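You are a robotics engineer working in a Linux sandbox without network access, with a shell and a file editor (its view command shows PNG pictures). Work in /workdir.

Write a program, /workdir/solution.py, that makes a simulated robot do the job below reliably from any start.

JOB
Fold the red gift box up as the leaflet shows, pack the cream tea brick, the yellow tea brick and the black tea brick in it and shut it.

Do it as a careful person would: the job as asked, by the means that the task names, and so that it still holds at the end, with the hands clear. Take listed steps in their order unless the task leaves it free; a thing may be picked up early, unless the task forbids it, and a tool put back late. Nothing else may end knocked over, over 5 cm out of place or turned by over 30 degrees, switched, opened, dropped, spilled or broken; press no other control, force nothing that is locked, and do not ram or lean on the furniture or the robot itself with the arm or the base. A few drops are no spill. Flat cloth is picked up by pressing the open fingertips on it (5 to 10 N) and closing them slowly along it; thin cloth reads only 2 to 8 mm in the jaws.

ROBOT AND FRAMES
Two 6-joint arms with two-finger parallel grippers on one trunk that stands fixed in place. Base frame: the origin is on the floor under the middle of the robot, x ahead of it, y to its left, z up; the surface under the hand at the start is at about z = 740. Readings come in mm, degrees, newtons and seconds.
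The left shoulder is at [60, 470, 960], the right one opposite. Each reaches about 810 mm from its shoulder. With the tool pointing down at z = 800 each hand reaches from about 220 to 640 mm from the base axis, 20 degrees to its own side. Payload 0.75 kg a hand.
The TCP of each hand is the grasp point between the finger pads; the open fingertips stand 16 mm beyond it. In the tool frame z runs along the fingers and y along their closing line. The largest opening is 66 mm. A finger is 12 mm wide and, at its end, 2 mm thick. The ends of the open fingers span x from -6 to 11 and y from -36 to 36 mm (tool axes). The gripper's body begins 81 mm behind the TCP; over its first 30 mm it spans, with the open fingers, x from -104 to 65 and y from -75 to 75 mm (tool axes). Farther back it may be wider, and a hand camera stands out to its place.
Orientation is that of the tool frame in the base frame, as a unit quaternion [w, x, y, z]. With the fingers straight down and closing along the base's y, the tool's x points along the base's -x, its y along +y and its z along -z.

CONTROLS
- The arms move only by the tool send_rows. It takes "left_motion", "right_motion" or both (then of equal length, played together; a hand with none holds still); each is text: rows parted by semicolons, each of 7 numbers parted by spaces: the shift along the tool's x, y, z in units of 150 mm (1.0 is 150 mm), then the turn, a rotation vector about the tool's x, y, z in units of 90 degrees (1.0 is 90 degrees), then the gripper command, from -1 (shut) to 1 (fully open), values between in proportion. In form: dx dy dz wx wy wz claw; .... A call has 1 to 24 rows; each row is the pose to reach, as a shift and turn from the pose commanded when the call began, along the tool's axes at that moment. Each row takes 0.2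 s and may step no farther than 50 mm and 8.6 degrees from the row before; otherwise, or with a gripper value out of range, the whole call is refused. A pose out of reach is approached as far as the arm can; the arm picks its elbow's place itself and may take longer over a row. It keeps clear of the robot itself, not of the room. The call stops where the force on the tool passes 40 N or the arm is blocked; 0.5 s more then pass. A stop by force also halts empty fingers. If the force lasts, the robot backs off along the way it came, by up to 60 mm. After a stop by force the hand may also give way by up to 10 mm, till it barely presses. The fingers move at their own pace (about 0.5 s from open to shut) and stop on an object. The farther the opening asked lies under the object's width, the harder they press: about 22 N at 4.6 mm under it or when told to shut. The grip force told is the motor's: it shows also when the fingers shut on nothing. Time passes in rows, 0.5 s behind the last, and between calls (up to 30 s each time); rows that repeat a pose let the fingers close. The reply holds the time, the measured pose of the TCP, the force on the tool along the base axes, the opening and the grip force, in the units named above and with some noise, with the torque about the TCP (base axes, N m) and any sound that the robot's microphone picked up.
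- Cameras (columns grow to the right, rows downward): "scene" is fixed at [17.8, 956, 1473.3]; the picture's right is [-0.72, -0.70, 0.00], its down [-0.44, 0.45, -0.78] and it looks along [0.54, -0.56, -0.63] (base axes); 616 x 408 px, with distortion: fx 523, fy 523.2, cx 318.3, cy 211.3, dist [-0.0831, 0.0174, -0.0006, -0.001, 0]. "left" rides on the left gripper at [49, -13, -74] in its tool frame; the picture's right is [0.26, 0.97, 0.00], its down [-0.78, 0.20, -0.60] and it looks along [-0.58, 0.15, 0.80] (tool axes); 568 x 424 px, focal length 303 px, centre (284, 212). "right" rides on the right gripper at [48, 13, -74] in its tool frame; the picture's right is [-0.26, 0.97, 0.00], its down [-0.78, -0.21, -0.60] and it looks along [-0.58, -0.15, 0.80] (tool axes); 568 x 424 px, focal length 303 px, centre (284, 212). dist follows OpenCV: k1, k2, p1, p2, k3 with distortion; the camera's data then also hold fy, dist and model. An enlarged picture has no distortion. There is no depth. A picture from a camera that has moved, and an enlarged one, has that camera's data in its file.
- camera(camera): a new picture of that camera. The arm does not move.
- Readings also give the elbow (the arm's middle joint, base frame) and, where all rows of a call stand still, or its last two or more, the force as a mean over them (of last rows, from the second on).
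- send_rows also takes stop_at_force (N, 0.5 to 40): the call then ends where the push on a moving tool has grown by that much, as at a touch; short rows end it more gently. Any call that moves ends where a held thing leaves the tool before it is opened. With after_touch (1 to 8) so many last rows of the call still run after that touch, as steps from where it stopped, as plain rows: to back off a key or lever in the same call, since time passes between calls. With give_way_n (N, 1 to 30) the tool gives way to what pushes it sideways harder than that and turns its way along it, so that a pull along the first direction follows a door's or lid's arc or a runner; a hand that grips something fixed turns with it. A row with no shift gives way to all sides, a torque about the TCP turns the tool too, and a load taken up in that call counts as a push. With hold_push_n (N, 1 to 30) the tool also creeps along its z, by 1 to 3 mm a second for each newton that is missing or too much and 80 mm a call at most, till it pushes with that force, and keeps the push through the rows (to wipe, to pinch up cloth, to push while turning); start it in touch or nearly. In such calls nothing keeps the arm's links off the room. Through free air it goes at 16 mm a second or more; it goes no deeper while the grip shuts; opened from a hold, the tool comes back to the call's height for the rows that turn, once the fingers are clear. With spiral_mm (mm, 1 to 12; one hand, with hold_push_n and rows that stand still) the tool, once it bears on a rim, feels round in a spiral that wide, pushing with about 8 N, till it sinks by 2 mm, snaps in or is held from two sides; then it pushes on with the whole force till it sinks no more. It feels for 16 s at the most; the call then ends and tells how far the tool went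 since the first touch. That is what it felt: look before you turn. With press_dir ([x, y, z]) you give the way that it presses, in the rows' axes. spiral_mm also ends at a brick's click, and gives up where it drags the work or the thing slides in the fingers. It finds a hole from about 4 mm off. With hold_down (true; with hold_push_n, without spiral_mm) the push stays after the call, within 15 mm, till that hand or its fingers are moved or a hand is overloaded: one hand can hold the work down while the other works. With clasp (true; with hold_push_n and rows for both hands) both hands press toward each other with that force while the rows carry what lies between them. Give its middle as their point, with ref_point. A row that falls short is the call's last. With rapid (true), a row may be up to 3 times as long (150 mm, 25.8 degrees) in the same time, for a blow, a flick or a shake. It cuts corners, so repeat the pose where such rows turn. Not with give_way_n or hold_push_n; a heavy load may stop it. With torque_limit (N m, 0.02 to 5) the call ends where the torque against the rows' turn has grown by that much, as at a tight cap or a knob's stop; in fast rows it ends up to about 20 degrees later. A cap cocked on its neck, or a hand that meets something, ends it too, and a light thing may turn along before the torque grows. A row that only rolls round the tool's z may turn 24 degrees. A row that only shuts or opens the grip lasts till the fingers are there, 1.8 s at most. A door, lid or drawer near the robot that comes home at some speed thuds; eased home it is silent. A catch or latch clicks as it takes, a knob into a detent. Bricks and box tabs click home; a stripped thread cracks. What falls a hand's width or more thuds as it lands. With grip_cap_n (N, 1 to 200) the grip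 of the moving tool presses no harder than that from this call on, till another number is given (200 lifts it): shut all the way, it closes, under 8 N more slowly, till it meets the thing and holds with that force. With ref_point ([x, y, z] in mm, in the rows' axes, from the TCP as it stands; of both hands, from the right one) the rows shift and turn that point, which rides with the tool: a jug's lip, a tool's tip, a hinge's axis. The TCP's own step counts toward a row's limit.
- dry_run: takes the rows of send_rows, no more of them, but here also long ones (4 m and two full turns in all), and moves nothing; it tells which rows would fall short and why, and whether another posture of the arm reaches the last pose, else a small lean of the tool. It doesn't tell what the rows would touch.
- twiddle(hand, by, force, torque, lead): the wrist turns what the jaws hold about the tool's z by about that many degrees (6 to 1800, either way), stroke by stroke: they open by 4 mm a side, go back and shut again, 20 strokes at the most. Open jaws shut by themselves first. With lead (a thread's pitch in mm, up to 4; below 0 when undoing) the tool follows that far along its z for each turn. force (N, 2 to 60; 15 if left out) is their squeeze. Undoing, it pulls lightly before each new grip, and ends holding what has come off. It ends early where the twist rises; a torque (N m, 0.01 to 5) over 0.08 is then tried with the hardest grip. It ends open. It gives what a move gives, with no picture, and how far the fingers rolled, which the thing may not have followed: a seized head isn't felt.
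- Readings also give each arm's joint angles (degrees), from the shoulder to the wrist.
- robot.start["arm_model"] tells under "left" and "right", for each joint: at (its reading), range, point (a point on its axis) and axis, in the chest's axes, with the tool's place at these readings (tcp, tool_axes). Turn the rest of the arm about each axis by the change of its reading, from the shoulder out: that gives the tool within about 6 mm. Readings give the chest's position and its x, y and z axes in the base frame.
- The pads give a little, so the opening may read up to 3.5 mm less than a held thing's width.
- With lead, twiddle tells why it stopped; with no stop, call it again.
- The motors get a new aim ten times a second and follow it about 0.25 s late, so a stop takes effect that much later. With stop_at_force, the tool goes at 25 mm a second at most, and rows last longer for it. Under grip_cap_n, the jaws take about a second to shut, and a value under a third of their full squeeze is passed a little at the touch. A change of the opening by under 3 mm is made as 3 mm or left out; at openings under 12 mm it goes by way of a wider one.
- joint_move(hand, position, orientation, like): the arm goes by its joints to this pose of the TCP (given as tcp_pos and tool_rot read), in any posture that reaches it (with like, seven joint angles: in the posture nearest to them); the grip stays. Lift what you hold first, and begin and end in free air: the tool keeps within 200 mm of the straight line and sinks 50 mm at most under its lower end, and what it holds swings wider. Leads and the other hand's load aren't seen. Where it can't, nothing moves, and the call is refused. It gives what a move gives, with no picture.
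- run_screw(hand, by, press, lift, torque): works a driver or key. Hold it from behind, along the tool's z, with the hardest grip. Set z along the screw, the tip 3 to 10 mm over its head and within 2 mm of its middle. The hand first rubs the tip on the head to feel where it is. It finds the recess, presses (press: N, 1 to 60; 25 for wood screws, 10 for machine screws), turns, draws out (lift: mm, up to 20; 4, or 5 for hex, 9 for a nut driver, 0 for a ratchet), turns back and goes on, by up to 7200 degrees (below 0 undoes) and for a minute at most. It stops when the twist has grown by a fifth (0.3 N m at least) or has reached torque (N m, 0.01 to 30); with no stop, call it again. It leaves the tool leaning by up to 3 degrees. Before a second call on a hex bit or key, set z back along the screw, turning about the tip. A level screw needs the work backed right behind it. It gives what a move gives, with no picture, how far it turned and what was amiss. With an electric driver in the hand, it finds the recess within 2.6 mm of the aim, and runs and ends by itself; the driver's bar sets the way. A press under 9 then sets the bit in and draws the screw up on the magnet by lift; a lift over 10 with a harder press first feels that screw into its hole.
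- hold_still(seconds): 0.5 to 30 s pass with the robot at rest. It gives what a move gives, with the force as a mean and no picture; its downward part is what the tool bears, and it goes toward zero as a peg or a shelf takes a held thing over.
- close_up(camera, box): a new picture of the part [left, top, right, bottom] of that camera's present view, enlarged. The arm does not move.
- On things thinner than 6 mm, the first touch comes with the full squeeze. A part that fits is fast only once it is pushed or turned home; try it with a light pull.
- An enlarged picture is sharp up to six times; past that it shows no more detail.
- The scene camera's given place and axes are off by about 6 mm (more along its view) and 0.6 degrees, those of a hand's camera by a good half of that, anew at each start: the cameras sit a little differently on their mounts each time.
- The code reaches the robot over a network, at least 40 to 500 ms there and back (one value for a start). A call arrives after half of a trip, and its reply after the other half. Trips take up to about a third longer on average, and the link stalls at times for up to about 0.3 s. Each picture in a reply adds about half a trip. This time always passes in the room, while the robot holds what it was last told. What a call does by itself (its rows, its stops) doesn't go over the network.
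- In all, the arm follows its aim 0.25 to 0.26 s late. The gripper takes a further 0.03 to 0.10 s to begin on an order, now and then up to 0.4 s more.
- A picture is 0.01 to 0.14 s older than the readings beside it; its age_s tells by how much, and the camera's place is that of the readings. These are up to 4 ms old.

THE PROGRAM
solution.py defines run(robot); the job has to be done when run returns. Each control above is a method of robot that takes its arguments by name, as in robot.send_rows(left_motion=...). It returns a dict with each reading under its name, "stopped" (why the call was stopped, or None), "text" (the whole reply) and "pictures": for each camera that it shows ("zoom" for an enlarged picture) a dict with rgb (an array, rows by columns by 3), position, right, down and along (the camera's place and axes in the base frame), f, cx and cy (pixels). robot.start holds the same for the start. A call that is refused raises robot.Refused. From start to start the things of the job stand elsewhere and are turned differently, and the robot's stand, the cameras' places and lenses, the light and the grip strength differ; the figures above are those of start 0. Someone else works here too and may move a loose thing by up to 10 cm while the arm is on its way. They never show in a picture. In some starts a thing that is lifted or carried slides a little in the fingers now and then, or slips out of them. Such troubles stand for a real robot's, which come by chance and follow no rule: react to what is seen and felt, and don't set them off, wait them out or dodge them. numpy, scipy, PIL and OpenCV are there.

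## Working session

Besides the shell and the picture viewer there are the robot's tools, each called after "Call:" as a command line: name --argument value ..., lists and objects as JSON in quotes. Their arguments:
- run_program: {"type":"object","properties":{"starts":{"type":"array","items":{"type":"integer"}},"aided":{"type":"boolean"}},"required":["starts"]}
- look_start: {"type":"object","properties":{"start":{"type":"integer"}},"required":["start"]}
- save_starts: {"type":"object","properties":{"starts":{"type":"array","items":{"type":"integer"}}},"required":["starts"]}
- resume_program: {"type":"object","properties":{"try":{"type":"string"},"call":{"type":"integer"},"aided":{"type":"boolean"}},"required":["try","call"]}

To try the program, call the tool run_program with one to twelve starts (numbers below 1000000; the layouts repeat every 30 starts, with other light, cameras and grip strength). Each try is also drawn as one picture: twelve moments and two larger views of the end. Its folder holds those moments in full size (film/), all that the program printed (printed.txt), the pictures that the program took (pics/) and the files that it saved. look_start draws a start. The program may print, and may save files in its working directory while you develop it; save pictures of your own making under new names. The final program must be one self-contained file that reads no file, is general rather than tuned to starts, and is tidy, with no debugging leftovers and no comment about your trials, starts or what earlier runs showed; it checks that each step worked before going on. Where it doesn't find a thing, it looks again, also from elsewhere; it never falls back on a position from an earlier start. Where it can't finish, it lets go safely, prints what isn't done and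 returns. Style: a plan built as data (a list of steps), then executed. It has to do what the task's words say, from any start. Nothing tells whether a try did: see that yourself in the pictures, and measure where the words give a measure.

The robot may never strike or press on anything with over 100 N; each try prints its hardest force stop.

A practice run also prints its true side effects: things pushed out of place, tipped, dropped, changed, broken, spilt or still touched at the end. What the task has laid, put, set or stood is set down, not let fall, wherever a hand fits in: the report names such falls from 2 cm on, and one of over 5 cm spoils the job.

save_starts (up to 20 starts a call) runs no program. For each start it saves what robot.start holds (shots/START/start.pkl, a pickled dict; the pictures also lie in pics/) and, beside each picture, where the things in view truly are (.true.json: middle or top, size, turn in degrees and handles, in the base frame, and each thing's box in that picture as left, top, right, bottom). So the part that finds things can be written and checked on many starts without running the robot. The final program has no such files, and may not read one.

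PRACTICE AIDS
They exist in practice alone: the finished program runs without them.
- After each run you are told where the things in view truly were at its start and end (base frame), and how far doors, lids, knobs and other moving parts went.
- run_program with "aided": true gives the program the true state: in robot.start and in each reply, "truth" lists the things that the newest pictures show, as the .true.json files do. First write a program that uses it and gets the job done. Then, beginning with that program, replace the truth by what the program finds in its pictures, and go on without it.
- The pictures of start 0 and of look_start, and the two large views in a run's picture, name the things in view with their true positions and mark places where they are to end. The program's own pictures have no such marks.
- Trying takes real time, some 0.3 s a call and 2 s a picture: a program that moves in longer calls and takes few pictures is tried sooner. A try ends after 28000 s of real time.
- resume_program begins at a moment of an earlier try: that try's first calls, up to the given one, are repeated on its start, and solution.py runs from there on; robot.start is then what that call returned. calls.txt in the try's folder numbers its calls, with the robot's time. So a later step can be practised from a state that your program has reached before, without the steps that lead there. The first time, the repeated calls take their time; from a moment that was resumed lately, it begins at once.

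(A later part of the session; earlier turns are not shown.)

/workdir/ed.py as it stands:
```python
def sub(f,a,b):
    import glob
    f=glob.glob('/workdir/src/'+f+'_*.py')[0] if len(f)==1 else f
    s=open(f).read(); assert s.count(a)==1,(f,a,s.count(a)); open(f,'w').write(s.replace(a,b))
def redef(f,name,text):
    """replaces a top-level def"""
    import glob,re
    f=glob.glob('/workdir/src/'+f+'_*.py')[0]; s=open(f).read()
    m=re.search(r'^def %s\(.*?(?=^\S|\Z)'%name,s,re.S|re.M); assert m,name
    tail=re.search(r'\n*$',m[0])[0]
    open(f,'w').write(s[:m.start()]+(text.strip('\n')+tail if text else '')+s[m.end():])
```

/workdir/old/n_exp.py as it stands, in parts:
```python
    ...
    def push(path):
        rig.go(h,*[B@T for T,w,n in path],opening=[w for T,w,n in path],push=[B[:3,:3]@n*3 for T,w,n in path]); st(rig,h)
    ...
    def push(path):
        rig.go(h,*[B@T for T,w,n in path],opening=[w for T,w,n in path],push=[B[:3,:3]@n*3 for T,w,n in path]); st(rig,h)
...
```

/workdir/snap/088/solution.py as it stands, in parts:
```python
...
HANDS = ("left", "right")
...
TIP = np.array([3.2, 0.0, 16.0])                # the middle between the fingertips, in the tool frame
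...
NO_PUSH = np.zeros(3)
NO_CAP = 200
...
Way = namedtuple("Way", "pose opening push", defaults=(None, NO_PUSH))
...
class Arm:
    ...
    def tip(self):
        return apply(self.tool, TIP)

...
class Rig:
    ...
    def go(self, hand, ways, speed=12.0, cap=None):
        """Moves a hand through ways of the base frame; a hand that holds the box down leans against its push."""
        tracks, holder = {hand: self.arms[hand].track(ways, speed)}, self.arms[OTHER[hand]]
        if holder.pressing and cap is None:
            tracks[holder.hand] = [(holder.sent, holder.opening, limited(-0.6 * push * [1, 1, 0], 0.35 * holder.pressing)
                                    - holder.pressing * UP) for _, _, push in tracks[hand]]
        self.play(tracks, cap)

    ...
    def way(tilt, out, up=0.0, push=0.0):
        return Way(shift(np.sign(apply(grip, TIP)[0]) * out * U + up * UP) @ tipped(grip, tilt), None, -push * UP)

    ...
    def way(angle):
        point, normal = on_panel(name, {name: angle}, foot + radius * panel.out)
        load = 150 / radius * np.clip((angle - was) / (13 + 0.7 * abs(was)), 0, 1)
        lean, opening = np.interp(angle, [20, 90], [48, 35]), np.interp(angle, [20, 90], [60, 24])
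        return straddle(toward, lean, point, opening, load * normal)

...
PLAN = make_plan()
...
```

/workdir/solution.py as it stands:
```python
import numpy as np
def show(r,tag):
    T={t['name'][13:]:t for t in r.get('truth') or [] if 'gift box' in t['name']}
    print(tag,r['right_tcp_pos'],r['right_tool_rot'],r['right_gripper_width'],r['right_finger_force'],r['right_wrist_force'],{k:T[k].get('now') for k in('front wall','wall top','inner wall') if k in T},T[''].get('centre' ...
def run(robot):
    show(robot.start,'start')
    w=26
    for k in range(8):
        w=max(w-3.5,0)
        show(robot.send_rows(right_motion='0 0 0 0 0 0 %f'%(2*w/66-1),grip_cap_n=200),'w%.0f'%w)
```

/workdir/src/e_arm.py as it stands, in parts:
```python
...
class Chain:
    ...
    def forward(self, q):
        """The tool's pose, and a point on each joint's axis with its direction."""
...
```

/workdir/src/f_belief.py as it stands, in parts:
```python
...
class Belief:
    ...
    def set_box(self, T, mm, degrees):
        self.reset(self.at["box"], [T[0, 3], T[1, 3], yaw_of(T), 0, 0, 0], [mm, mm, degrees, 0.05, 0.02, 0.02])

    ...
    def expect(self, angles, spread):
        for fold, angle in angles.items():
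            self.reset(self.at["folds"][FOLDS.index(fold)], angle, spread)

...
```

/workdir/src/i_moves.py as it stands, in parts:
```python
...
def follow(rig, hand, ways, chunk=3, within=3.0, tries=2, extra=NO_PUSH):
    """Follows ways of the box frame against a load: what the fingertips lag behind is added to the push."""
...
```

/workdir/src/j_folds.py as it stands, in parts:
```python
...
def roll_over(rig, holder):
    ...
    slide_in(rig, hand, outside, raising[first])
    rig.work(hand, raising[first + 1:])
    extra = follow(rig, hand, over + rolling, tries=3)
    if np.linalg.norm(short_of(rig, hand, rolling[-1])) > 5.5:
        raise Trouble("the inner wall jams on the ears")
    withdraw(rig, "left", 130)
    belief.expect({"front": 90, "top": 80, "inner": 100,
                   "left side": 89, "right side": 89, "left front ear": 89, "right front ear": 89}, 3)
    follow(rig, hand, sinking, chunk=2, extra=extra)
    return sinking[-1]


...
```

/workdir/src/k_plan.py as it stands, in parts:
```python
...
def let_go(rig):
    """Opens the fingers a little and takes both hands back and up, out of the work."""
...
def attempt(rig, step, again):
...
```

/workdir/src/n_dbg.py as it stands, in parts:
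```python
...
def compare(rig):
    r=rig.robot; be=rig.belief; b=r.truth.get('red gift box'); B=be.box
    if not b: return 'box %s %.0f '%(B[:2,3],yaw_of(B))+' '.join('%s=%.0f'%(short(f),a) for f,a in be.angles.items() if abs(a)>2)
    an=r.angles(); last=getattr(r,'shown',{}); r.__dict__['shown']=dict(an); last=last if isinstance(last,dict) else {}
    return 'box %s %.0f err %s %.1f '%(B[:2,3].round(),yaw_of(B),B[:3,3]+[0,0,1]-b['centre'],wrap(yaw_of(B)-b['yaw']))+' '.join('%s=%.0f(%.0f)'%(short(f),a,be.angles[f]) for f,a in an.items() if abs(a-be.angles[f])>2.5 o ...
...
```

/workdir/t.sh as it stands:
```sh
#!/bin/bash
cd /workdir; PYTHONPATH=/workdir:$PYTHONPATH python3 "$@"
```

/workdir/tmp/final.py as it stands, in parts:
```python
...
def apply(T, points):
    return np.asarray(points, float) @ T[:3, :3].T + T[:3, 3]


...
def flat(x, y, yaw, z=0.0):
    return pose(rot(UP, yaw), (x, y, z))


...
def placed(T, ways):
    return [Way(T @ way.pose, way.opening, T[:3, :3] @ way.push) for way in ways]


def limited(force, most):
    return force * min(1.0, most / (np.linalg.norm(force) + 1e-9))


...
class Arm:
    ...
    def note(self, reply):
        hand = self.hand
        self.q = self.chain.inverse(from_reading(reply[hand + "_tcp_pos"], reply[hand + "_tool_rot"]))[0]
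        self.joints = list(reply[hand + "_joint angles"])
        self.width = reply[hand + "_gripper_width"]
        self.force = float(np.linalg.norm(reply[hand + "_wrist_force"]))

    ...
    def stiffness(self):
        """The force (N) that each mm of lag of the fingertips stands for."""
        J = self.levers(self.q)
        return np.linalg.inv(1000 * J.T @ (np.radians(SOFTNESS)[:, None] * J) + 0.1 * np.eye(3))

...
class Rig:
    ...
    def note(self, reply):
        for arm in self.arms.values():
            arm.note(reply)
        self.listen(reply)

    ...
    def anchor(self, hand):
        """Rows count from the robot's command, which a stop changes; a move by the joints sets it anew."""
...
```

Call:
resume_program --try "089_start23" --call 607 --aided true

```text
start 23: the program ran to its end; ended at 1136 s after 8 calls; force stops 0; side effects: brick box is still touched; brick box front is still touched; brick box inner is still touched; picture: runs/093_start23/film.png
truly, at the start (base frame, mm): red gift box middle [358.0, 207.0, 741.0], turned -119.0 degrees; tea brick middle [258.0, -114.0, 749.0], turned 5.0 degrees; red gift box inside top [360.0, 206.0, 743.0], turned -119.0 degrees; tea brick middle [436.0, -95.0, 749.0], turned -9.0 degrees; tea brick middle [349.0, -39.0, 749.0], turned 77.0 degrees; red gift box front wall middle [285.0, 248.0, 741.0], turned to -0.0 degrees (shut 90.0, open 0.0); red gift box back wall middle [432.0, 167.0, 741.0], turned to -0.0 degrees (shut 90.0, open 0.0); red gift box wall top middle [262.0, 260.0, 741.0], turned to -0.0 degrees (shut 90.0, open 0.0); red gift box left side middle [418.0, 316.0, 741.0], turned to 0.0 degrees (shut 90.0, open 0.0); red gift box right side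 middle [299.0, 98.0, 741.0], turned to 0.0 degrees (shut 90.0, open 0.0); red gift box inner wall middle [240.0, 272.0, 741.0], turned to -0.0 degrees (shut 90.0, open 0.0); red gift box left front ear middle [342.0, 358.0, 741.0], turned to -0.0 degrees (shut 90.0, open 0.0); red gift box left back ear middle [491.0, 276.0, 741.0], turned to 0.0 degrees (shut 90.0, open 0.0); red gift box right front ear middle [223.0, 140.0, 741.0], turned to -0.0 degrees (shut 90.0, open 0.0); red gift box right back ear middle [372.0, 58.0, 741.0], turned to 0.0 degrees (shut 90.0, open 0.0); red gift box lid middle [502.0, 129.0, 741.0], turned to -0.0 degrees (shut 90.0, open 0.0)
truly, at the end (base frame, mm): red gift box middle [410.0, 26.0, 744.0], turned 0.0 degrees; tea brick middle [490.0, -275.0, 749.0], turned 0.0 degrees; red gift box inside top [410.0, 28.0, 745.0], turned 0.0 degrees; tea brick middle [330.0, -275.0, 749.0], turned 0.0 degrees; tea brick middle [410.0, -276.0, 749.0], turned -1.0 degrees; red gift box front wall middle [410.0, -34.0, 769.0], turned to 90.3 degrees (shut 90.0, open 0.0); red gift box inner wall middle [410.0, -21.0, 776.0], turned to 123.8 degrees (shut 90.0, open 0.0); red gift box wall top middle [410.0, -31.0, 794.0], turned to 31.4 degrees (shut 90.0, open 0.0); red gift box right side middle [513.0, 27.0, 766.0], turned to 86.7 degrees (shut 90.0, open 0.0); red gift box back wall middle [410.0, 111.0, 741.0], turned to 2.2 degrees (shut 90.0, open 0.0); red gift box lid middle [410.0, 190.0, 742.0], turned to -0.0 degrees (shut 90.0, open 0.0); red gift box right back ear middle [488.0, 83.0, 766.0], turned to 95.3 degrees (shut 90.0, open 0.0); red gift box lid flap middle [410.0, 264.0, 742.0], turned to 0.0 degrees (shut 90.0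, open 0.0); red gift box left lid wing middle [297.0, 192.0, 742.0], turned to 0.1 degrees (shut 90.0, open 0.0); red gift box right lid wing middle [524.0, 192.0, 742.0], turned to 0.2 degrees (shut 90.0, open 0.0); samples carton middle [755.0, -260.0, 815.0], turned -87.0 degrees
truly, parts that move: red gift box front wall turns from 90 (shut) to 0 (open) degrees: -0 at the start, -0 to 90.4 on the way, 90.3 at the end; red gift box back wall turns from 90 (shut) to 0 (open) degrees: -0 at the start, -0 to 2.2 on the way, 2.2 at the end; red gift box wall top turns from 90 (shut) to 0 (open) degrees: -0 at the start, -0 to 98 on the way, 31.4 at the end; red gift box left side turns from 90 (shut) to 0 (open) degrees: 0 at the start, 0 to 90.9 on the way, 86.7 at the end; red gift box right side turns from 90 (shut) to 0 (open) degrees: 0 at the start, 0 to 90.8 on the way, 86.7 at the end; red gift box inner wall turns from 90 (shut) to 0 (open) degrees: -0 at the start, -0 to 123.8 on the way, 123.8 at the end; red gift box left front ear turns from 90 (shut) to 0 (open) degrees: -0 at the start, -0 to -0 on the way, -0 at the end; red gift box left back ear turns from 90 (shut) to 0 (open) degrees: 0 at the start, 0 to 0 on the way, 0 at the end
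start [410.5, -27.5, 766.1] [-0.017, 0.025, 0.997, -0.076] 33.3 16.7 [-11.2, -15.5, 4.7] {'front wall': 89.5, 'wall top': 79.8, 'inner wall': 64.6} [411.0, 22.0, 743.0] 2
w22 [410.5, -27.4, 766.1] [-0.017, 0.023, 0.997, -0.076] 26.2 20.6 [3.3, 2.3, 3.2] {'front wall': 89.7, 'wall top': 44.7, 'inner wall': 107.9} [411.0, 25.0, 744.0] 2
w19 [410.5, -27.6, 766.4] [-0.017, 0.023, 0.997, -0.078] 23.0 17.9 [-14.3, -19.1, 5.0] {'front wall': 90.0, 'wall top': 33.2, 'inner wall': 121.9} [410.0, 26.0, 744.0] 2
w16 [410.5, -27.5, 766.4] [-0.017, 0.023, 0.997, -0.078] 23.0 29.2 [-14.4, -19.0, 4.8] {'front wall': 90.1, 'wall top': 32.3, 'inner wall': 122.8} [410.0, 26.0, 744.0] 2
w12 [410.4, -27.5, 766.4] [-0.017, 0.023, 0.996, -0.079] 23.0 28.4 [-13.4, -18.4, 5.2] {'front wall': 90.2, 'wall top': 32.0, 'inner wall': 123.2} [410.0, 26.0, 744.0] 2
w8 [410.4, -27.4, 766.4] [-0.017, 0.023, 0.996, -0.079] 22.7 28.8 [-12.9, -17.4, 4.6] {'front wall': 90.2, 'wall top': 31.8, 'inner wall': 123.4} [410.0, 26.0, 744.0] 2
w5 [410.4, -27.4, 766.4] [-0.017, 0.023, 0.996, -0.079] 22.7 28.8 [-11.4, -17.6, 4.3] {'front wall': 90.2, 'wall top': 31.6, 'inner wall': 123.6} [410.0, 26.0, 744.0] 2
w2 [410.4, -27.3, 766.3] [-0.017, 0.023, 0.997, -0.078] 22.7 28.7 [-11.0, -16.1, 5.3] {'front wall': 90.3, 'wall top': 31.5, 'inner wall': 123.7} [410.0, 26.0, 744.0] 2
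w0 [410.4, -27.3, 766.3] [-0.017, 0.023, 0.997, -0.078] 22.7 29.0 [-10.5, -15.3, 4.4] {'front wall': 90.3, 'wall top': 31.4, 'inner wall': 123.8} [410.0, 26.0, 744.0] 2
```

```bash
cd /workdir && cat mk.sh; ls runs/090_start23/ck_*; cat > src/m_exp.py <<'E'


def recover(rig):
    rig.note(rig.robot.start); be=rig.belief
    for h in HANDS:
        a=rig.arms[h]; a.aim=a.chain.forward(a.q)[0]; a.sent=a.q.copy(); a.opening=27 if h=='right' else 0; a.pressing=0
    rig.go('right',[Way(rig.arms['right'].goal,0)]*8,cap=NO_CAP)
    for h in HANDS: rig.anchor(h)
    be.set_box(flat(408,20,0,be.table),3,2)
    be.expect({"front": 90, "top": 80, "inner": 100, "left side": 89, "right side": 89, "left front ear": 89, "right front ear": 89}, 3)
    let_go(rig); step=PLAN[17]
    for k in range(3):
        try:
            ok=attempt(rig,step,True); log('attempt',ok,compare(rig))
            if ok: break
        except Trouble as t: log('trouble',t,compare(rig)); let_go(rig)
E
./mk.sh 'ck=("090.23",544),stop=17,tries=4,after=recover'
```

```text
#!/bin/bash
# mk.sh 'args of debug()'
cd /workdir; cat src/[a-n]_*.py > solution.py; printf '\ndef run(robot):\n    debug(robot,%s)\n' "$1" >> solution.py; python3 -c "import ast;ast.parse(open('solution.py').read())"
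runs/090_start23/ck_190.pkl
runs/090_start23/ck_214.pkl
runs/090_start23/ck_238.pkl
runs/090_start23/ck_27.pkl
runs/090_start23/ck_272.pkl
runs/090_start23/ck_307.pkl
runs/090_start23/ck_336.pkl
runs/090_start23/ck_364.pkl
runs/090_start23/ck_389.pkl
runs/090_start23/ck_417.pkl
runs/090_start23/ck_444.pkl
runs/090_start23/ck_470.pkl
runs/090_start23/ck_518.pkl
runs/090_start23/ck_544.pkl
runs/090_start23/ck_601.pkl
runs/090_start23/ck_62.pkl
runs/090_start23/ck_649.pkl
runs/090_start23/ck_681.pkl
runs/090_start23/ck_713.pkl
runs/090_start23/ck_76.pkl
runs/090_start23/ck_763.pkl
runs/090_start23/ck_789.pkl
runs/090_start23/ck_827.pkl
runs/090_start23/ck_843.pkl
runs/090_start23/ck_859.pkl
runs/090_start23/ck_863.pkl
runs/090_start23/ck_89.pkl
runs/090_start23/ck_907.pkl
runs/090_start23/ck_923.pkl
```

Call:
resume_program --try "089_start23" --call 607 --aided true

```text
start 23: the program ran to its end; ended at 1305 s after 94 calls; force stops 0; side effects: none; picture: runs/094_start23/film.png
truly, at the start (base frame, mm): red gift box middle [358.0, 207.0, 741.0], turned -119.0 degrees; tea brick middle [258.0, -114.0, 749.0], turned 5.0 degrees; red gift box inside top [360.0, 206.0, 743.0], turned -119.0 degrees; tea brick middle [436.0, -95.0, 749.0], turned -9.0 degrees; tea brick middle [349.0, -39.0, 749.0], turned 77.0 degrees; red gift box front wall middle [285.0, 248.0, 741.0], turned to -0.0 degrees (shut 90.0, open 0.0); red gift box back wall middle [432.0, 167.0, 741.0], turned to -0.0 degrees (shut 90.0, open 0.0); red gift box wall top middle [262.0, 260.0, 741.0], turned to -0.0 degrees (shut 90.0, open 0.0); red gift box left side middle [418.0, 316.0, 741.0], turned to 0.0 degrees (shut 90.0, open 0.0); red gift box right side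 middle [299.0, 98.0, 741.0], turned to 0.0 degrees (shut 90.0, open 0.0); red gift box inner wall middle [240.0, 272.0, 741.0], turned to -0.0 degrees (shut 90.0, open 0.0); red gift box left front ear middle [342.0, 358.0, 741.0], turned to -0.0 degrees (shut 90.0, open 0.0); red gift box left back ear middle [491.0, 276.0, 741.0], turned to 0.0 degrees (shut 90.0, open 0.0); red gift box right front ear middle [223.0, 140.0, 741.0], turned to -0.0 degrees (shut 90.0, open 0.0); red gift box right back ear middle [372.0, 58.0, 741.0], turned to 0.0 degrees (shut 90.0, open 0.0); red gift box lid middle [502.0, 129.0, 741.0], turned to -0.0 degrees (shut 90.0, open 0.0)
truly, at the end (base frame, mm): red gift box middle [404.0, 31.0, 742.0], turned -1.0 degrees; tea brick middle [490.0, -275.0, 749.0], turned 0.0 degrees; red gift box inside top [404.0, 32.0, 743.0], turned -1.0 degrees; tea brick middle [330.0, -275.0, 749.0], turned 0.0 degrees; tea brick middle [410.0, -276.0, 749.0], turned -1.0 degrees; red gift box wall top middle [403.0, -28.0, 787.0], turned to 85.6 degrees (shut 90.0, open 0.0); red gift box front wall middle [402.0, -31.0, 764.0], turned to 89.4 degrees (shut 90.0, open 0.0); red gift box inner wall middle [403.0, -24.0, 765.0], turned to 93.5 degrees (shut 90.0, open 0.0); red gift box left side middle [302.0, 33.0, 764.0], turned to 89.0 degrees (shut 90.0, open 0.0); red gift box lid flap middle [410.0, 268.0, 742.0], turned to 0.0 degrees (shut 90.0, open 0.0); red gift box left back ear middle [329.0, 90.0, 764.0], turned to 91.8 degrees (shut 90.0, open 0.0); red gift box left lid wing middle [295.0, 199.0, 742.0], turned to 0.3 degrees (shut 90.0, open 0.0); red gift box lid middle [408.0, 194.0, 742.0], turned to -0.0 degrees (shut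 90.0, open 0.0); red gift box right side middle [506.0, 28.0, 764.0], turned to 89.0 degrees (shut 90.0, open 0.0); leaflet middle [673.0, 514.0, 873.0], turned -77.0 degrees; red gift box right back ear middle [482.0, 85.0, 764.0], turned to 95.1 degrees (shut 90.0, open 0.0)
truly, parts that move: red gift box front wall turns from 90 (shut) to 0 (open) degrees: -0 at the start, -0 to 90.6 on the way, 89.4 at the end; red gift box back wall turns from 90 (shut) to 0 (open) degrees: -0 at the start, -0.2 to 2.5 on the way, 0 at the end; red gift box wall top turns from 90 (shut) to 0 (open) degrees: -0 at the start, -0 to 98 on the way, 85.6 at the end; red gift box left side turns from 90 (shut) to 0 (open) degrees: 0 at the start, 0 to 90.9 on the way, 89 at the end; red gift box right side turns from 90 (shut) to 0 (open) degrees: 0 at the start, 0 to 90.8 on the way, 89 at the end; red gift box inner wall turns from 90 (shut) to 0 (open) degrees: -0 at the start, -0 to 117.1 on the way, 93.5 at the end; red gift box left front ear turns from 90 (shut) to 0 (open) degrees: -0 at the start, -0 to 89.9 on the way, 89.6 at the end; red gift box left back ear turns from 90 (shut) to 0 (open) degrees: 0 at the start, 0 to 91.9 on the way, 91.8 at the end
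```

```bash
cd /workdir && cat runs/094_start23/log.txt | cut -c1-250; cut -c1-170 runs/094_start23/trace.txt | grep -v "swing\|take_of_box"
```

```text
   [624] send<seat_tabs<lock_front ['heard: click, click']
attempt True box [407.  31.] -1 err [ 3.2  0.1 -0.5] -0.4 front=89(89) top=86(89) inner=94(91) rs=89(90) rfe=90(90) rbe=95(96) ls=89(90) lfe=90(90) lbe=92(93)
545 1131s send<recover r[ 0 -46 9] lag[1 -2 -3] w23.7 F[0 1 -5 29] | front=89 top=39 inner=116 back=2 rs=86 rbe=95 ls=86 x=410 y=27 z=746 tilt=3
546 1132s anchor<recover l[-2 113 99] lag[0 0 0] w0.0 F[1 0 -1 24] | y=28 z=747
547 1133s anchor<recover r[0 -46 9] lag[0 0 1] w23.7 F[11 15 -2 28] | top=38 inner=117 z=746
548 1134s send<loosen<let_go r[ 0 -45 11] lag[0 0 -1] w53.8 F[-10 -14 0 0] | front=55 top=41 inner=65 back=0 rs=82 ls=82 y=39 z=742 tilt=0
549 1136s send<withdraw<back_off r[0 -34 76] lag[1 1 3] w53.8 F[2 2 -6 0] | front=52 y=42 z=741
550 1137s send<rise<let_go r[0 -34 188] lag[0 1 2] w53.8 F[0 -2 -6 0] | 
551 1139s send<withdraw<back_off l[0 161 150] lag[0 0 1] w0.0 F[10 -5 -5 24] | 
552 1140s send<rise<let_go l[-2 163 189] lag[1 -1 1] w0.0 F[-1 -1 -6 23] | 
   refind llrr 423/763 
   refind llrr 494/731 
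   read_box llrr 724/758 
   read_box llrr 674/748 
   read True 16.1s misfits ['inner']
566 1187s send<travel<approach l[-105 0 62] lag[0 0 -1] w25.6 F[1 -4 3 0] | 
   look l 54/80 [ 0.1  0.4 -0.2] d0.007
568 1189s send<pinch_edge<bring l[-106 1 27] lag[1 -1 -0] w25.6 F[1 -2 4 0] | 
569 1190s send<pinch<pinch_edge l[-105 2 26] lag[1 -2 1] w1.9 F[1 -3 8 30] | front=51 x=409
570 1192s send<bring<recover l[-112 -21 27] lag[0 -2 1] w1.9 F[-6 14 2 30] | x=402 y=19 z=742
571 1194s send<release<bring l[-104 1 27] lag[0 -1 1] w17.9 F[-1 4 0 0] | 
572 1195s send<withdraw<release l[-110 1 67] lag[0 -1 1] w17.9 F[0 2 -7 0] | 
573 1196s send<rise<bring l[-111 0 115] lag[1 0 1] w17.9 F[0 2 -6 0] | 
   refind llrr 786/821 
   read_box llrr 791/821 
   read_box llrr 786/821 
   read True 3.8s misfits ['inner']
585 1221s send<travel<approach l[-1 25 15] lag[1 -1 -0] w0.0 F[-8 9 6 24] | 
   look l 1/2 [ 0.1  0.1 -0. ] d0.002
587 1223s send<hold<roll_over l[-2 25 1] lag[2 -1 -0] w0.0 F[-7 9 21 24] | x=404 y=17 z=741
589 1227s send<travel<approach l[-2 24 1] lag[2 0 -0] w0.0 F[-5 5 24 23] r[ 2 -88 61] lag[-2 0 -1] w65.6 F[2 2 3 0] | x=405
   look r 63/64 [-1.4  3.6  1. ] d0.002
591 1229s send<slide_in<roll_over l[-2 26 1] lag[1 1 -0] w0.0 F[-4 5 23 23] r[-1 -88 38] lag[1 1 3] w65.6 F[2 1 4 0] | 
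592 1230s send<slide_in<roll_over l[-2 26 1] lag[1 1 -0] w0.0 F[-4 4 23 23] r[0 -86 39] lag[0 1 1] w65.6 F[-8 -8 4 0] | 
593 1231s send<slide_in<roll_over l[-2 26 1] lag[1 1 -0] w0.0 F[-4 5 23 24] r[0 -82 40] lag[0 1 0] w65.6 F[-8 -8 4 0] | 
594 1232s send<slide_in<roll_over l[-2 26 1] lag[1 1 -0] w0.0 F[-4 6 23 24] r[ 0 -72 40] lag[0 0 0] w65.6 F[-9 -8 5 0] | 
595 1234s send<roll_over<lock_front l[-2 25 1] lag[1 1 -0] w0.0 F[-7 8 22 23] r[-1 -43 62] lag[1 1 -1] w65.9 F[-10 -12 3 1] | front=84 inner=57 rfe=97 ls=81 y=15
596 1236s send<follow<roll_over l[-2 25 1] lag[1 1 -0] w0.0 F[-7 11 25 23] r[ 1 -48 61] lag[-1 -1 -1] w65.9 F[1 -1 4 1] | front=88 rfe=91
597 1237s send<follow<roll_over l[-2 25 1] lag[1 1 -0] w0.0 F[-6 7 23 23] r[ 1 -52 55] lag[-1 0 -1] w50.6 F[1 -1 5 1] | ls=82
598 1239s send<follow<roll_over l[-2 25 1] lag[1 1 -0] w0.0 F[-7 7 23 24] r[-3 -61 48] lag[3 0 5] w47.7 F[-1 -3 -8 1] | front=73 rfe=86
599 1240s send<follow<roll_over l[-2 25 1] lag[1 1 -0] w0.0 F[-5 5 23 24] r[-2 -61 49] lag[2 0 4] w48.0 F[-1 -2 -9 1] | 
600 1240s send<follow<roll_over l[-1 25 1] lag[1 1 -0] w0.0 F[-5 4 23 23] r[-1 -60 51] lag[1 0 2] w48.0 F[0 -3 -9 1] | front=75
601 1242s send<follow<roll_over l[-1 25 1] lag[1 1 -0] w0.0 F[-4 5 22 23] r[ 2 -58 49] lag[-2 0 -1] w42.2 F[0 -4 -8 0] | front=77
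602 1244s send<follow<roll_over l[-1 25 1] lag[1 1 -0] w0.0 F[-5 5 23 24] r[ 0 -57 42] lag[0 2 -0] w39.7 F[-10 -10 4 1] | front=74 top=46
603 1245s send<follow<roll_over l[-1 25 1] lag[1 1 -0] w0.0 F[-3 5 23 23] r[ 0 -51 41] lag[0 4 1] w43.2 F[-12 -14 4 2] | front=81 top=45 rfe=90
604 1246s send<follow<roll_over l[-1 25 1] lag[1 1 0] w0.0 F[-2 8 24 23] r[ 0 -49 42] lag[0 2 1] w43.2 F[-12 -15 3 1] | front=84 rfe=92
605 1248s send<follow<roll_over l[-1 25 1] lag[1 1 -0] w0.0 F[-3 6 22 23] r[ 0 -47 35] lag[0 1 2] w40.6 F[-10 -13 4 1] | front=87 inner=65 rs=83 rfe=90
606 1249s send<follow<roll_over l[-1 25 1] lag[1 1 0] w0.0 F[-4 6 23 23] r[0 -48 31] lag[0 2 1] w36.8 F[-10 -16 6 1] | front=88 inner=76 ls=83
607 1252s send<withdraw<roll_over l[ 0 113 96] lag[-1 0 1] w0.0 F[10 -7 -6 24] | top=48 inner=77 rs=84 x=404 y=17 z=742
608 1253s send<follow<roll_over r[-3 -43 26] lag[3 -2 2] w36.8 F[-7 -8 4 1] | top=52 inner=79 ls=85 y=20
609 1254s send<follow<roll_over r[-3 -43 25] lag[3 -2 2] w36.8 F[-12 -16 2 0] | 
610 1255s send<follow<roll_over r[ 0 -44 24] lag[0 -2 -3] w33.0 F[-14 -17 5 2] | inner=85 rs=85 x=406 y=21 z=741
611 1256s send<follow<roll_over r[ 0 -44 22] lag[0 -2 -1] w33.0 F[-12 -15 4 0] | top=54
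612 1257s send<follow<roll_over r[ 1 -48 14] lag[-1 -1 -0] w27.8 F[2 3 5 0] | top=64 inner=88 rs=87 ls=87 y=19
613 1259s send<follow<roll_over r[ 3 -49 13] lag[-3 -1 -6] w26.2 F[-15 -21 4 1] | top=70 inner=90 x=409 y=21 z=742
614 1260s send<follow<roll_over r[ 3 -49 12] lag[-3 0 -5] w26.2 F[-10 -13 4 2] | y=22 z=741
615 1263s send<squeeze_wall<lock_front r[ 3 -47 11] lag[-3 -2 -4] w9.6 F[1 0 7 31] | front=91 inner=110 rs=88 ls=88 y=29 z=742 tilt=1
616 1265s send<squeeze_wall<lock_front r[ 1 -58 9] lag[-1 0 -2] w8.6 F[15 19 -2 14] | top=72 inner=108 x=407 y=28 tilt=0
617 1269s send<seat_tabs<lock_front l[-136 80 119] lag[ 42 -137 -57] w0.0 F[ 4 -10 -4 24] | 
618 1272s send<seat_tabs<lock_front l[-95 -54 61] lag[1 -2 1] w0.0 F[-5 11 3 23] | y=27
   look l 48/53 [-4.3 -0.5 -0.3] d0.002
620 1274s send<seat_tabs<lock_front l[-88 -59 55] lag[1 -1 1] w0.0 F[-5 10 4 23] | 
621 1275s send<seat_tabs<lock_front l[-87 -59 48] lag[0 -1 2] w0.0 F[-3 2 7 24] | 
622 1276s send<seat_tabs<lock_front l[-87 -59 47] lag[0 -1 3] w0.0 F[0 -3 14 23] | top=73 z=743 tilt=1
623 1277s send<seat_tabs<lock_front l[-87 -59 47] lag[0 -1 3] w0.0 F[1 -2 19 24] | top=75 inner=105 z=742 tilt=0
624 1279s send<seat_tabs<lock_front l[-87 -59 46] lag[0 -1 4] w0.0 F[0 -4 23 24] | front=90 top=80 inner=100
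625 1280s send<seat_tabs<lock_front r[-2 -60 10] lag[-1 1 -3] w23.7 F[7 10 -4 0] | top=85 inner=94
626 1282s send<withdraw<seat_tabs l[-125 -39 116] lag[0 0 1] w0.0 F[ 4 -12 -5 24] | inner=94 x=404 y=31 yaw=-1
627 1283s send<withdraw<seat_tabs r[-2 -60 65] lag[-1 2 2] w23.7 F[0 -1 -7 0] | 
628 1284s send<rise<part r[-2 -61 99] lag[-1 2 3] w23.7 F[-1 -1 -7 0] | 
   refind llrr 752/774 
   read_box llrr 751/774 
   read True 1.6s misfits []
```

```bash
cd /workdir && awk '/== 4 /,/== 5 /' runs/090_start23/trace.txt | grep -v "swing\|take_of_box" | cut -c1-170 | head -64
```

```text
== 4 calibrate the arms at the work place
92 168s send<travel<approach l[-135 77 24] lag[0 1 0] w48.0 F[-1 3 4 0] | 
   look l 73/85 [ 0.4 -0.9  0.4] d0.028
94 170s send<pinch_ear<bring l[-135 79 12] lag[0 -1 0] w40.0 F[1 -8 4 0] | 
95 170s send<slide_in<pinch_ear l[-135 78 5] lag[-1 0 -0] w40.0 F[0 -7 11 0] | 
96 172s send<slide_in<pinch_ear l[-133 77 5] lag[0 1 0] w40.0 F[-3 11 -7 0] | 
97 172s send<slide_in<pinch_ear l[-129 77 5] lag[0 1 0] w40.0 F[-4 11 -7 0] | 
98 173s send<slide_in<pinch_ear l[-122 77 6] lag[0 1 0] w40.0 F[-4 9 -7 0] | z=742
99 176s send<pinch_ear<bring l[-120 78 2] lag[1 0 -0] w40.0 F[-1 4 1 1] | x=357 y=205
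100 177s send<pinch<pinch_ear l[-120 77 2] lag[0 1 -0] w38.4 F[0 -1 0 18] | x=356
101 181s send<bring l[-19 156 8] lag[42 -37 -5] w0.0 F[2 8 0 21] | x=372 y=101
102 182s anchor<bring l[-19 155 8] lag[0 1 0] w0.0 F[1 -1 -1 21] | 
103 182s anchor<bring r[558 277 252] lag[0 0 -0] w65.9 F[2 -3 -1 0] | 
104 186s send<bring l[23 118 5] lag[0 0 -2] w0.0 F[-4 -11 7 20] | z=741
105 188s send<release<bring l[-124 78 5] lag[0 0 -2] w3.8 F[-2 -3 2 0] | z=742
106 189s send<withdraw<release l[-124 63 39] lag[0 0 1] w3.8 F[9 9 -7 0] | 
107 191s send<rise<bring l[-124 62 98] lag[0 1 2] w3.8 F[-2 -1 -7 0] | 
   refind llrr 62/883 
   refind llrr 62/883 
   seek_box llrr 861/872 
   seek_box llrr 225/824 
   seek_box llrr 861/872 
   seek_box llrr 240/822 
   seek_box llrr 861/872 
   seek_box llrr 225/824 
   seek_box llrr 861/872 
   seek_box llrr 240/822 
   read_box llrr 862/872 
   read True 4.1s misfits []
120 220s send<travel<approach l[-135 77 23] lag[0 1 -1] w48.0 F[-1 4 4 0] | 
   look l 77/87 [ 0.7 -0.9  0.1] d0.001
122 222s send<pinch_ear<bring l[-134 80 10] lag[-1 -2 1] w40.0 F[ 1 -12 3 0] | 
123 222s send<slide_in<pinch_ear l[-135 80 3] lag[-1 -2 -1] w40.0 F[0 3 4 0] | 
124 224s send<slide_in<pinch_ear l[-132 77 3] lag[0 1 1] w40.0 F[-1 0 -6 0] | 
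125 224s send<slide_in<pinch_ear l[-128 78 5] lag[-1 0 -0] w40.0 F[0 1 -8 0] | 
126 225s send<slide_in<pinch_ear l[-122 80 6] lag[0 -2 -2] w40.0 F[-1 -16 1 0] | 
127 227s send<pinch_ear<bring l[-121 79 3] lag[1 -1 -2] w40.0 F[-3 -15 7 0] | x=371
128 228s send<pinch<pinch_ear l[-120 79 2] lag[0 -1 -2] w15.7 F[2 8 3 0] | x=372 y=102
129 230s send<loosen<let_go r[476 218 252] lag[-3 1 2] w65.9 F[-3 4 -1 0] | y=101
130 231s send<withdraw<back_off l[-120 78 69] lag[1 0 1] w0.0 F[-1 -1 -7 16] | 
131 233s send<rise<let_go l[-120 78 188] lag[1 0 2] w0.0 F[1 0 -6 17] | 
   refind llrr 874/881 
   read_box llrr 874/881 
   read True 0.6s misfits []
144 258s send<travel<approach l[-134 77 23] lag[-1 1 -0] w48.6 F[0 1 4 0] | 
   look l 75/86 [-0.2 -0.7  0.1] d0.002
146 261s send<pinch_ear<bring l[-135 78 10] lag[-1 0 1] w40.6 F[0 -15 4 0] | 
147 262s send<slide_in<pinch_ear l[-135 79 3] lag[-1 -1 -0] w40.6 F[0 -5 7 0] | 
148 262s send<slide_in<pinch_ear l[-132 78 3] lag[0 0 1] w40.6 F[-1 -3 -5 0] | 
149 263s send<slide_in<pinch_ear l[-129 79 6] lag[1 -1 -2] w40.6 F[0 13 -5 0] | 
150 264s send<slide_in<pinch_ear l[-123 78 3] lag[1 0 -1] w40.6 F[-1 -16 5 1] | 
151 266s send<pinch_ear<bring l[-121 78 -0] lag[2 0 0] w40.6 F[-3 -19 9 0] | x=371 y=100
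152 268s send<pinch<pinch_ear l[-121 78 -0] lag[1 0 0] w38.4 F[2 16 2 17] | x=370 y=99
153 272s send<bring l[-61 56 1] lag[-1 0 -0] w38.4 F[-1 -10 4 18] | x=372 y=0 yaw=-90
154 274s send<release<bring l[-123 78 0] lag[-1 0 1] w42.6 F[6 7 -1 0] | x=371
155 275s send<withdraw<release l[-123 76 39] lag[-1 2 2] w42.6 F[-2 -2 -6 0] | y=1
156 276s send<rise<bring l[-123 77 100] lag[-1 1 0] w42.6 F[-2 0 -7 0] | 
   refind llrr 871/883 
   read_box llrr 871/884 
   read True 0.7s misfits []
   calibrate l 210/212 
   calibrate l 150/161 
   calibrate l 170/174 
   calibrate l 203/209 
```

```bash
cd /workdir && rm src/m_exp.py && cat > tmp/e1.py <<'E'
from ed import *
redef('i','follow','''def follow(rig, hand, ways, chunk=3, within=3.0, tries=2, extra=NO_PUSH, bottom=-np.inf):
    """Follows ways of the box frame against a load: what the fingertips lag behind is added to the push.

    It ends early where the load gives way and the fingertips come lower than `bottom`.
    """
    arm, ways = rig.arms[hand], placed(rig.belief.box, ways)
    for first in range(0, len(ways), chunk):
        part = ways[first:first + chunk]
        for _ in range(tries):
            pushed = [way._replace(push=limited(way.push + extra, 22)) for way in part]
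            rig.go(hand, pushed)
            if arm.tip[2] < rig.belief.table + bottom:
                return NO_PUSH
            lag = apply(part[-1].pose, TIP) - arm.tip
            extra = pushed[-1].push - part[-1].push + 0.7 * arm.stiffness() @ lag
            if np.linalg.norm(lag) < within:
                break
            part = part[-1:]
    return extra
''')
sub('j','follow(rig, hand, sinking, chunk=2, extra=extra)','follow(rig, hand, sinking, chunk=2, extra=extra, bottom=9)')
E
./t.sh tmp/e1.py; for r in runs/08[47]_* runs/090_*; do echo -n "$(basename $r) $(grep '^16 ' $r/log.txt | sed 's/.*\[\([0-9]*\) .*s\/.*/\1/' | head -1); "; done; ./mk.sh 'ck=[("090.23",544),("090.24",615)]+[(r,int(__import__("re").search(r"^16 [a-z ]*\[(\d+)",open("/workdir/runs/"+r.replace(".","_start")+"/log.txt").read(),8)[1])) for r in ("084.10","084.11","084.18","087.31","087.45")],stop=18,tries=3'
```

```text
084_start10 489; 084_start11 524; 084_start13 540; 084_start14 491; 084_start15 511; 084_start18 523; 087_start30 517; 087_start31 492; 087_start32 524; 087_start33 547; 087_start45 487; 087_start47 516; 090_start23 544; 090_start24 615; 
```

Call:
resume_program --try "090_start23" --call 544 --aided true

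```text
start 23: the program ran to its end; ended at 1127 s after 51 calls; force stops 0; side effects: none; picture: runs/095_start23/film.png
truly, at the start (base frame, mm): red gift box middle [358.0, 207.0, 741.0], turned -119.0 degrees; tea brick middle [258.0, -114.0, 749.0], turned 5.0 degrees; red gift box inside top [360.0, 206.0, 743.0], turned -119.0 degrees; tea brick middle [436.0, -95.0, 749.0], turned -9.0 degrees; tea brick middle [349.0, -39.0, 749.0], turned 77.0 degrees; red gift box front wall middle [285.0, 248.0, 741.0], turned to -0.0 degrees (shut 90.0, open 0.0); red gift box back wall middle [432.0, 167.0, 741.0], turned to -0.0 degrees (shut 90.0, open 0.0); red gift box wall top middle [262.0, 260.0, 741.0], turned to -0.0 degrees (shut 90.0, open 0.0); red gift box left side middle [418.0, 316.0, 741.0], turned to 0.0 degrees (shut 90.0, open 0.0); red gift box right side middle [299.0, 98.0, 741.0], turned to 0.0 degrees (shut 90.0, open 0.0); red gift box inner wall middle [240.0, 272.0, 741.0], turned to -0.0 degrees (shut 90.0, open 0.0); red gift box left front ear middle [342.0, 358.0, 741.0], turned to -0.0 degrees (shut 90.0, open 0.0); red gift box left back ear middle [491.0, 276.0, 741.0], turned to 0.0 degrees (shut 90.0, open 0.0); red gift box right front ear middle [223.0, 140.0, 741.0], turned to -0.0 degrees (shut 90.0, open 0.0); red gift box right back ear middle [372.0, 58.0, 741.0], turned to 0.0 degrees (shut 90.0, open 0.0); red gift box lid middle [502.0, 129.0, 741.0], turned to -0.0 degrees (shut 90.0, open 0.0)
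truly, at the end (base frame, mm): red gift box middle [408.0, 33.0, 742.0], turned -1.0 degrees; tea brick middle [490.0, -276.0, 749.0], turned 0.0 degrees; red gift box inside top [408.0, 35.0, 743.0], turned -1.0 degrees; tea brick middle [331.0, -275.0, 749.0], turned 0.0 degrees; tea brick middle [410.0, -277.0, 749.0], turned -1.0 degrees; red gift box wall top middle [406.0, -25.0, 787.0], turned to 86.6 degrees (shut 90.0, open 0.0); red gift box front wall middle [406.0, -29.0, 764.0], turned to 89.3 degrees (shut 90.0, open 0.0); red gift box inner wall middle [406.0, -22.0, 765.0], turned to 92.5 degrees (shut 90.0, open 0.0); red gift box left side middle [306.0, 35.0, 764.0], turned to 89.1 degrees (shut 90.0, open 0.0); red gift box lid flap middle [413.0, 271.0, 741.0], turned to 0.0 degrees (shut 90.0, open 0.0); red gift box left back ear middle [332.0, 88.0, 764.0], turned to 100.5 degrees (shut 90.0, open 0.0); red gift box left lid wing middle [298.0, 202.0, 742.0], turned to 0.5 degrees (shut 90.0, open 0.0); red gift box lid middle [411.0, 196.0, 742.0], turned to -0.0 degrees (shut 90.0, open 0.0); red gift box right side middle [509.0, 31.0, 764.0], turned to 89.1 degrees (shut 90.0, open 0.0); leaflet middle [673.0, 514.0, 873.0], turned -77.0 degrees; red gift box right back ear middle [485.0, 87.0, 764.0], turned to 95.6 degrees (shut 90.0, open 0.0)
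truly, parts that move: red gift box front wall turns from 90 (shut) to 0 (open) degrees: -0 at the start, -0.1 to 90.6 on the way, 89.3 at the end; red gift box back wall turns from 90 (shut) to 0 (open) degrees: -0 at the start, -0.4 to 4.7 on the way, 0 at the end; red gift box wall top turns from 90 (shut) to 0 (open) degrees: -0 at the start, -0 to 98 on the way, 86.6 at the end; red gift box left side turns from 90 (shut) to 0 (open) degrees: 0 at the start, -0.6 to 153.1 on the way, 89.1 at the end; red gift box right side turns from 90 (shut) to 0 (open) degrees: 0 at the start, -0.3 to 148.5 on the way, 89.1 at the end; red gift box inner wall turns from 90 (shut) to 0 (open) degrees: -0 at the start, -0 to 109.8 on the way, 92.5 at the end; red gift box left front ear turns from 90 (shut) to 0 (open) degrees: -0 at the start, -50.9 to 136.5 on the way, 89.6 at the end; red gift box left back ear turns from 90 (shut) to 0 (open) degrees: 0 at the start, -50.9 to 172 on the way, 100.5 at the end
```

Call:
resume_program --try "090_start24" --call 615 --aided true

```text
start 24: the program ran to its end; ended at 1274 s after 54 calls; force stops 0; side effects: none; picture: runs/096_start24/film.png
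truly, at the start (base frame, mm): red gift box middle [286.0, 60.0, 741.0], turned 11.0 degrees; tea brick middle [237.0, -207.0, 749.0], turned 102.0 degrees; red gift box inside top [285.0, 62.0, 743.0], turned 11.0 degrees; tea brick middle [277.0, -349.0, 749.0], turned -170.0 degrees; tea brick middle [522.0, -161.0, 749.0], turned 47.0 degrees; red gift box front wall middle [302.0, -22.0, 741.0], turned to -0.0 degrees (shut 90.0, open 0.0); samples carton middle [705.0, -360.0, 815.0], turned -87.0 degrees; red gift box wall top middle [307.0, -48.0, 741.0], turned to -0.0 degrees (shut 90.0, open 0.0); red gift box inner wall middle [312.0, -73.0, 741.0], turned to -0.0 degrees (shut 90.0, open 0.0); red gift box back wall middle [269.0, 143.0, 741.0], turned to -0.0 degrees (shut 90.0, open 0.0); red gift box left front ear middle [181.0, -49.0, 741.0], turned to -0.0 degrees (shut 90.0, open 0.0); red gift box right side middle [407.0, 84.0, 741.0], turned to 0.0 degrees (shut 90.0, open 0.0); red gift box right front ear middle [424.0, -1.0, 741.0], turned to -0.0 degrees (shut 90.0, open 0.0); red gift box right back ear middle [391.0, 166.0, 741.0], turned to 0.0 degrees (shut 90.0, open 0.0); red gift box lid middle [254.0, 221.0, 741.0], turned to -0.0 degrees (shut 90.0, open 0.0); red gift box right lid wing middle [365.0, 245.0, 741.0], turned to 0.0 degrees (shut 90.0, open 0.0)
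truly, at the end (base frame, mm): red gift box middle [416.0, 31.0, 742.0], turned -1.0 degrees; tea brick middle [341.0, -277.0, 749.0], turned 0.0 degrees; red gift box inside top [416.0, 33.0, 743.0], turned -1.0 degrees; tea brick middle [500.0, -279.0, 749.0], turned -180.0 degrees; tea brick middle [421.0, -282.0, 749.0], turned 0.0 degrees; red gift box wall top middle [415.0, -27.0, 787.0], turned to 86.5 degrees (shut 90.0, open 0.0); red gift box front wall middle [415.0, -31.0, 764.0], turned to 89.3 degrees (shut 90.0, open 0.0); red gift box inner wall middle [415.0, -23.0, 765.0], turned to 92.6 degrees (shut 90.0, open 0.0); red gift box left side middle [314.0, 33.0, 764.0], turned to 89.0 degrees (shut 90.0, open 0.0); red gift box lid flap middle [420.0, 269.0, 742.0], turned to 0.2 degrees (shut 90.0, open 0.0); red gift box left back ear middle [341.0, 90.0, 764.0], turned to 92.5 degrees (shut 90.0, open 0.0); red gift box left lid wing middle [306.0, 199.0, 742.0], turned to 0.3 degrees (shut 90.0, open 0.0); red gift box lid middle [419.0, 195.0, 742.0], turned to -0.0 degrees (shut 90.0, open 0.0); leaflet middle [660.0, 351.0, 873.0], turned -73.0 degrees; red gift box right side middle [518.0, 30.0, 764.0], turned to 89.1 degrees (shut 90.0, open 0.0); red gift box right back ear middle [494.0, 84.0, 764.0], turned to 100.6 degrees (shut 90.0, open 0.0)
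truly, parts that move: red gift box front wall turns from 90 (shut) to 0 (open) degrees: -0 at the start, -0 to 90.2 on the way, 89.3 at the end; red gift box wall top turns from 90 (shut) to 0 (open) degrees: -0 at the start, -0 to 97.5 on the way, 86.5 at the end; red gift box inner wall turns from 90 (shut) to 0 (open) degrees: -0 at the start, -0 to 109.3 on the way, 92.6 at the end; red gift box back wall turns from 90 (shut) to 0 (open) degrees: -0 at the start, -0.5 to 3.3 on the way, 0 at the end; red gift box left front ear turns from 90 (shut) to 0 (open) degrees: -0 at the start, -36.1 to 109.3 on the way, 89.6 at the end; red gift box right side turns from 90 (shut) to 0 (open) degrees: 0 at the start, -1.1 to 147.8 on the way, 89.1 at the end; red gift box right front ear turns from 90 (shut) to 0 (open) degrees: -0 at the start, -30.8 to 132.9 on the way, 89.6 at the end; red gift box right back ear turns from 90 (shut) to 0 (open) degrees: 0 at the start, -30.8 to 172 on the way, 100.6 at the end
```

Call:
resume_program --try "084_start11" --call 524 --aided true

```text
start 11: the program ran to its end; ended at 1060 s after 50 calls; force stops 0; side effects: none; picture: runs/097_start11/film.png
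truly, at the start (base frame, mm): red gift box middle [417.0, 331.0, 741.0], turned 42.0 degrees; tea brick middle [552.0, -136.0, 749.0], turned -27.0 degrees; red gift box inside top [416.0, 333.0, 743.0], turned 42.0 degrees; tea brick middle [336.0, -166.0, 749.0], turned -5.0 degrees; tea brick middle [421.0, 11.0, 749.0], turned -129.0 degrees; red gift box front wall middle [474.0, 269.0, 741.0], turned to -0.0 degrees (shut 90.0, open 0.0); red gift box wall top middle [491.0, 250.0, 741.0], turned to -0.0 degrees (shut 90.0, open 0.0); red gift box inner wall middle [508.0, 231.0, 741.0], turned to -0.0 degrees (shut 90.0, open 0.0); red gift box back wall middle [361.0, 394.0, 741.0], turned to -0.0 degrees (shut 90.0, open 0.0); red gift box left side middle [325.0, 248.0, 741.0], turned to 0.0 degrees (shut 90.0, open 0.0); red gift box left front ear middle [384.0, 184.0, 741.0], turned to -0.0 degrees (shut 90.0, open 0.0); red gift box right side middle [509.0, 415.0, 741.0], turned to 0.0 degrees (shut 90.0, open 0.0); red gift box right front ear middle [568.0, 350.0, 741.0], turned to -0.0 degrees (shut 90.0, open 0.0); red gift box left back ear middle [269.0, 310.0, 741.0], turned to 0.0 degrees (shut 90.0, open 0.0); red gift box right back ear middle [453.0, 476.0, 741.0], turned to 0.0 degrees (shut 90.0, open 0.0); red gift box lid middle [308.0, 452.0, 741.0], turned to -0.0 degrees (shut 90.0, open 0.0)
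truly, at the end (base frame, mm): red gift box middle [411.0, 43.0, 741.0], turned -2.0 degrees; tea brick middle [420.0, -270.0, 749.0], turned 1.0 degrees; red gift box inside top [411.0, 44.0, 743.0], turned -2.0 degrees; tea brick middle [342.0, -272.0, 749.0], turned 1.0 degrees; tea brick middle [501.0, -272.0, 749.0], turned -180.0 degrees; red gift box wall top middle [409.0, -16.0, 787.0], turned to 85.9 degrees (shut 90.0, open 0.0); red gift box front wall middle [409.0, -19.0, 764.0], turned to 89.3 degrees (shut 90.0, open 0.0); red gift box inner wall middle [409.0, -12.0, 765.0], turned to 93.2 degrees (shut 90.0, open 0.0); red gift box lid flap middle [420.0, 280.0, 742.0], turned to 0.2 degrees (shut 90.0, open 0.0); red gift box left side middle [309.0, 46.0, 764.0], turned to 89.0 degrees (shut 90.0, open 0.0); red gift box left lid wing middle [304.0, 213.0, 742.0], turned to 0.4 degrees (shut 90.0, open 0.0); red gift box left back ear middle [337.0, 103.0, 764.0], turned to 91.0 degrees (shut 90.0, open 0.0); red gift box lid middle [417.0, 206.0, 742.0], turned to -0.0 degrees (shut 90.0, open 0.0); red gift box right side middle [513.0, 39.0, 764.0], turned to 89.0 degrees (shut 90.0, open 0.0); red gift box right back ear middle [490.0, 96.0, 764.0], turned to 95.2 degrees (shut 90.0, open 0.0); red gift box right lid wing middle [531.0, 204.0, 742.0], turned to 0.1 degrees (shut 90.0, open 0.0)
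truly, parts that move: red gift box front wall turns from 90 (shut) to 0 (open) degrees: -0 at the start, -0 to 90.6 on the way, 89.3 at the end; red gift box wall top turns from 90 (shut) to 0 (open) degrees: -0 at the start, -0 to 97.9 on the way, 85.9 at the end; red gift box inner wall turns from 90 (shut) to 0 (open) degrees: -0 at the start, -0 to 109.3 on the way, 93.2 at the end; red gift box back wall turns from 90 (shut) to 0 (open) degrees: -0 at the start, -0.6 to 2.5 on the way, 0 at the end; red gift box left side turns from 90 (shut) to 0 (open) degrees: 0 at the start, -1.6 to 152.6 on the way, 89 at the end; red gift box left front ear turns from 90 (shut) to 0 (open) degrees: -0 at the start, -48.9 to 136.7 on the way, 89.6 at the end; red gift box right side turns from 90 (shut) to 0 (open) degrees: 0 at the start, -1.5 to 149.1 on the way, 89 at the end; red gift box right front ear turns from 90 (shut) to 0 (open) degrees: -0 at the start, -35.1 to 109.5 on the way, 89.6 at the end
```

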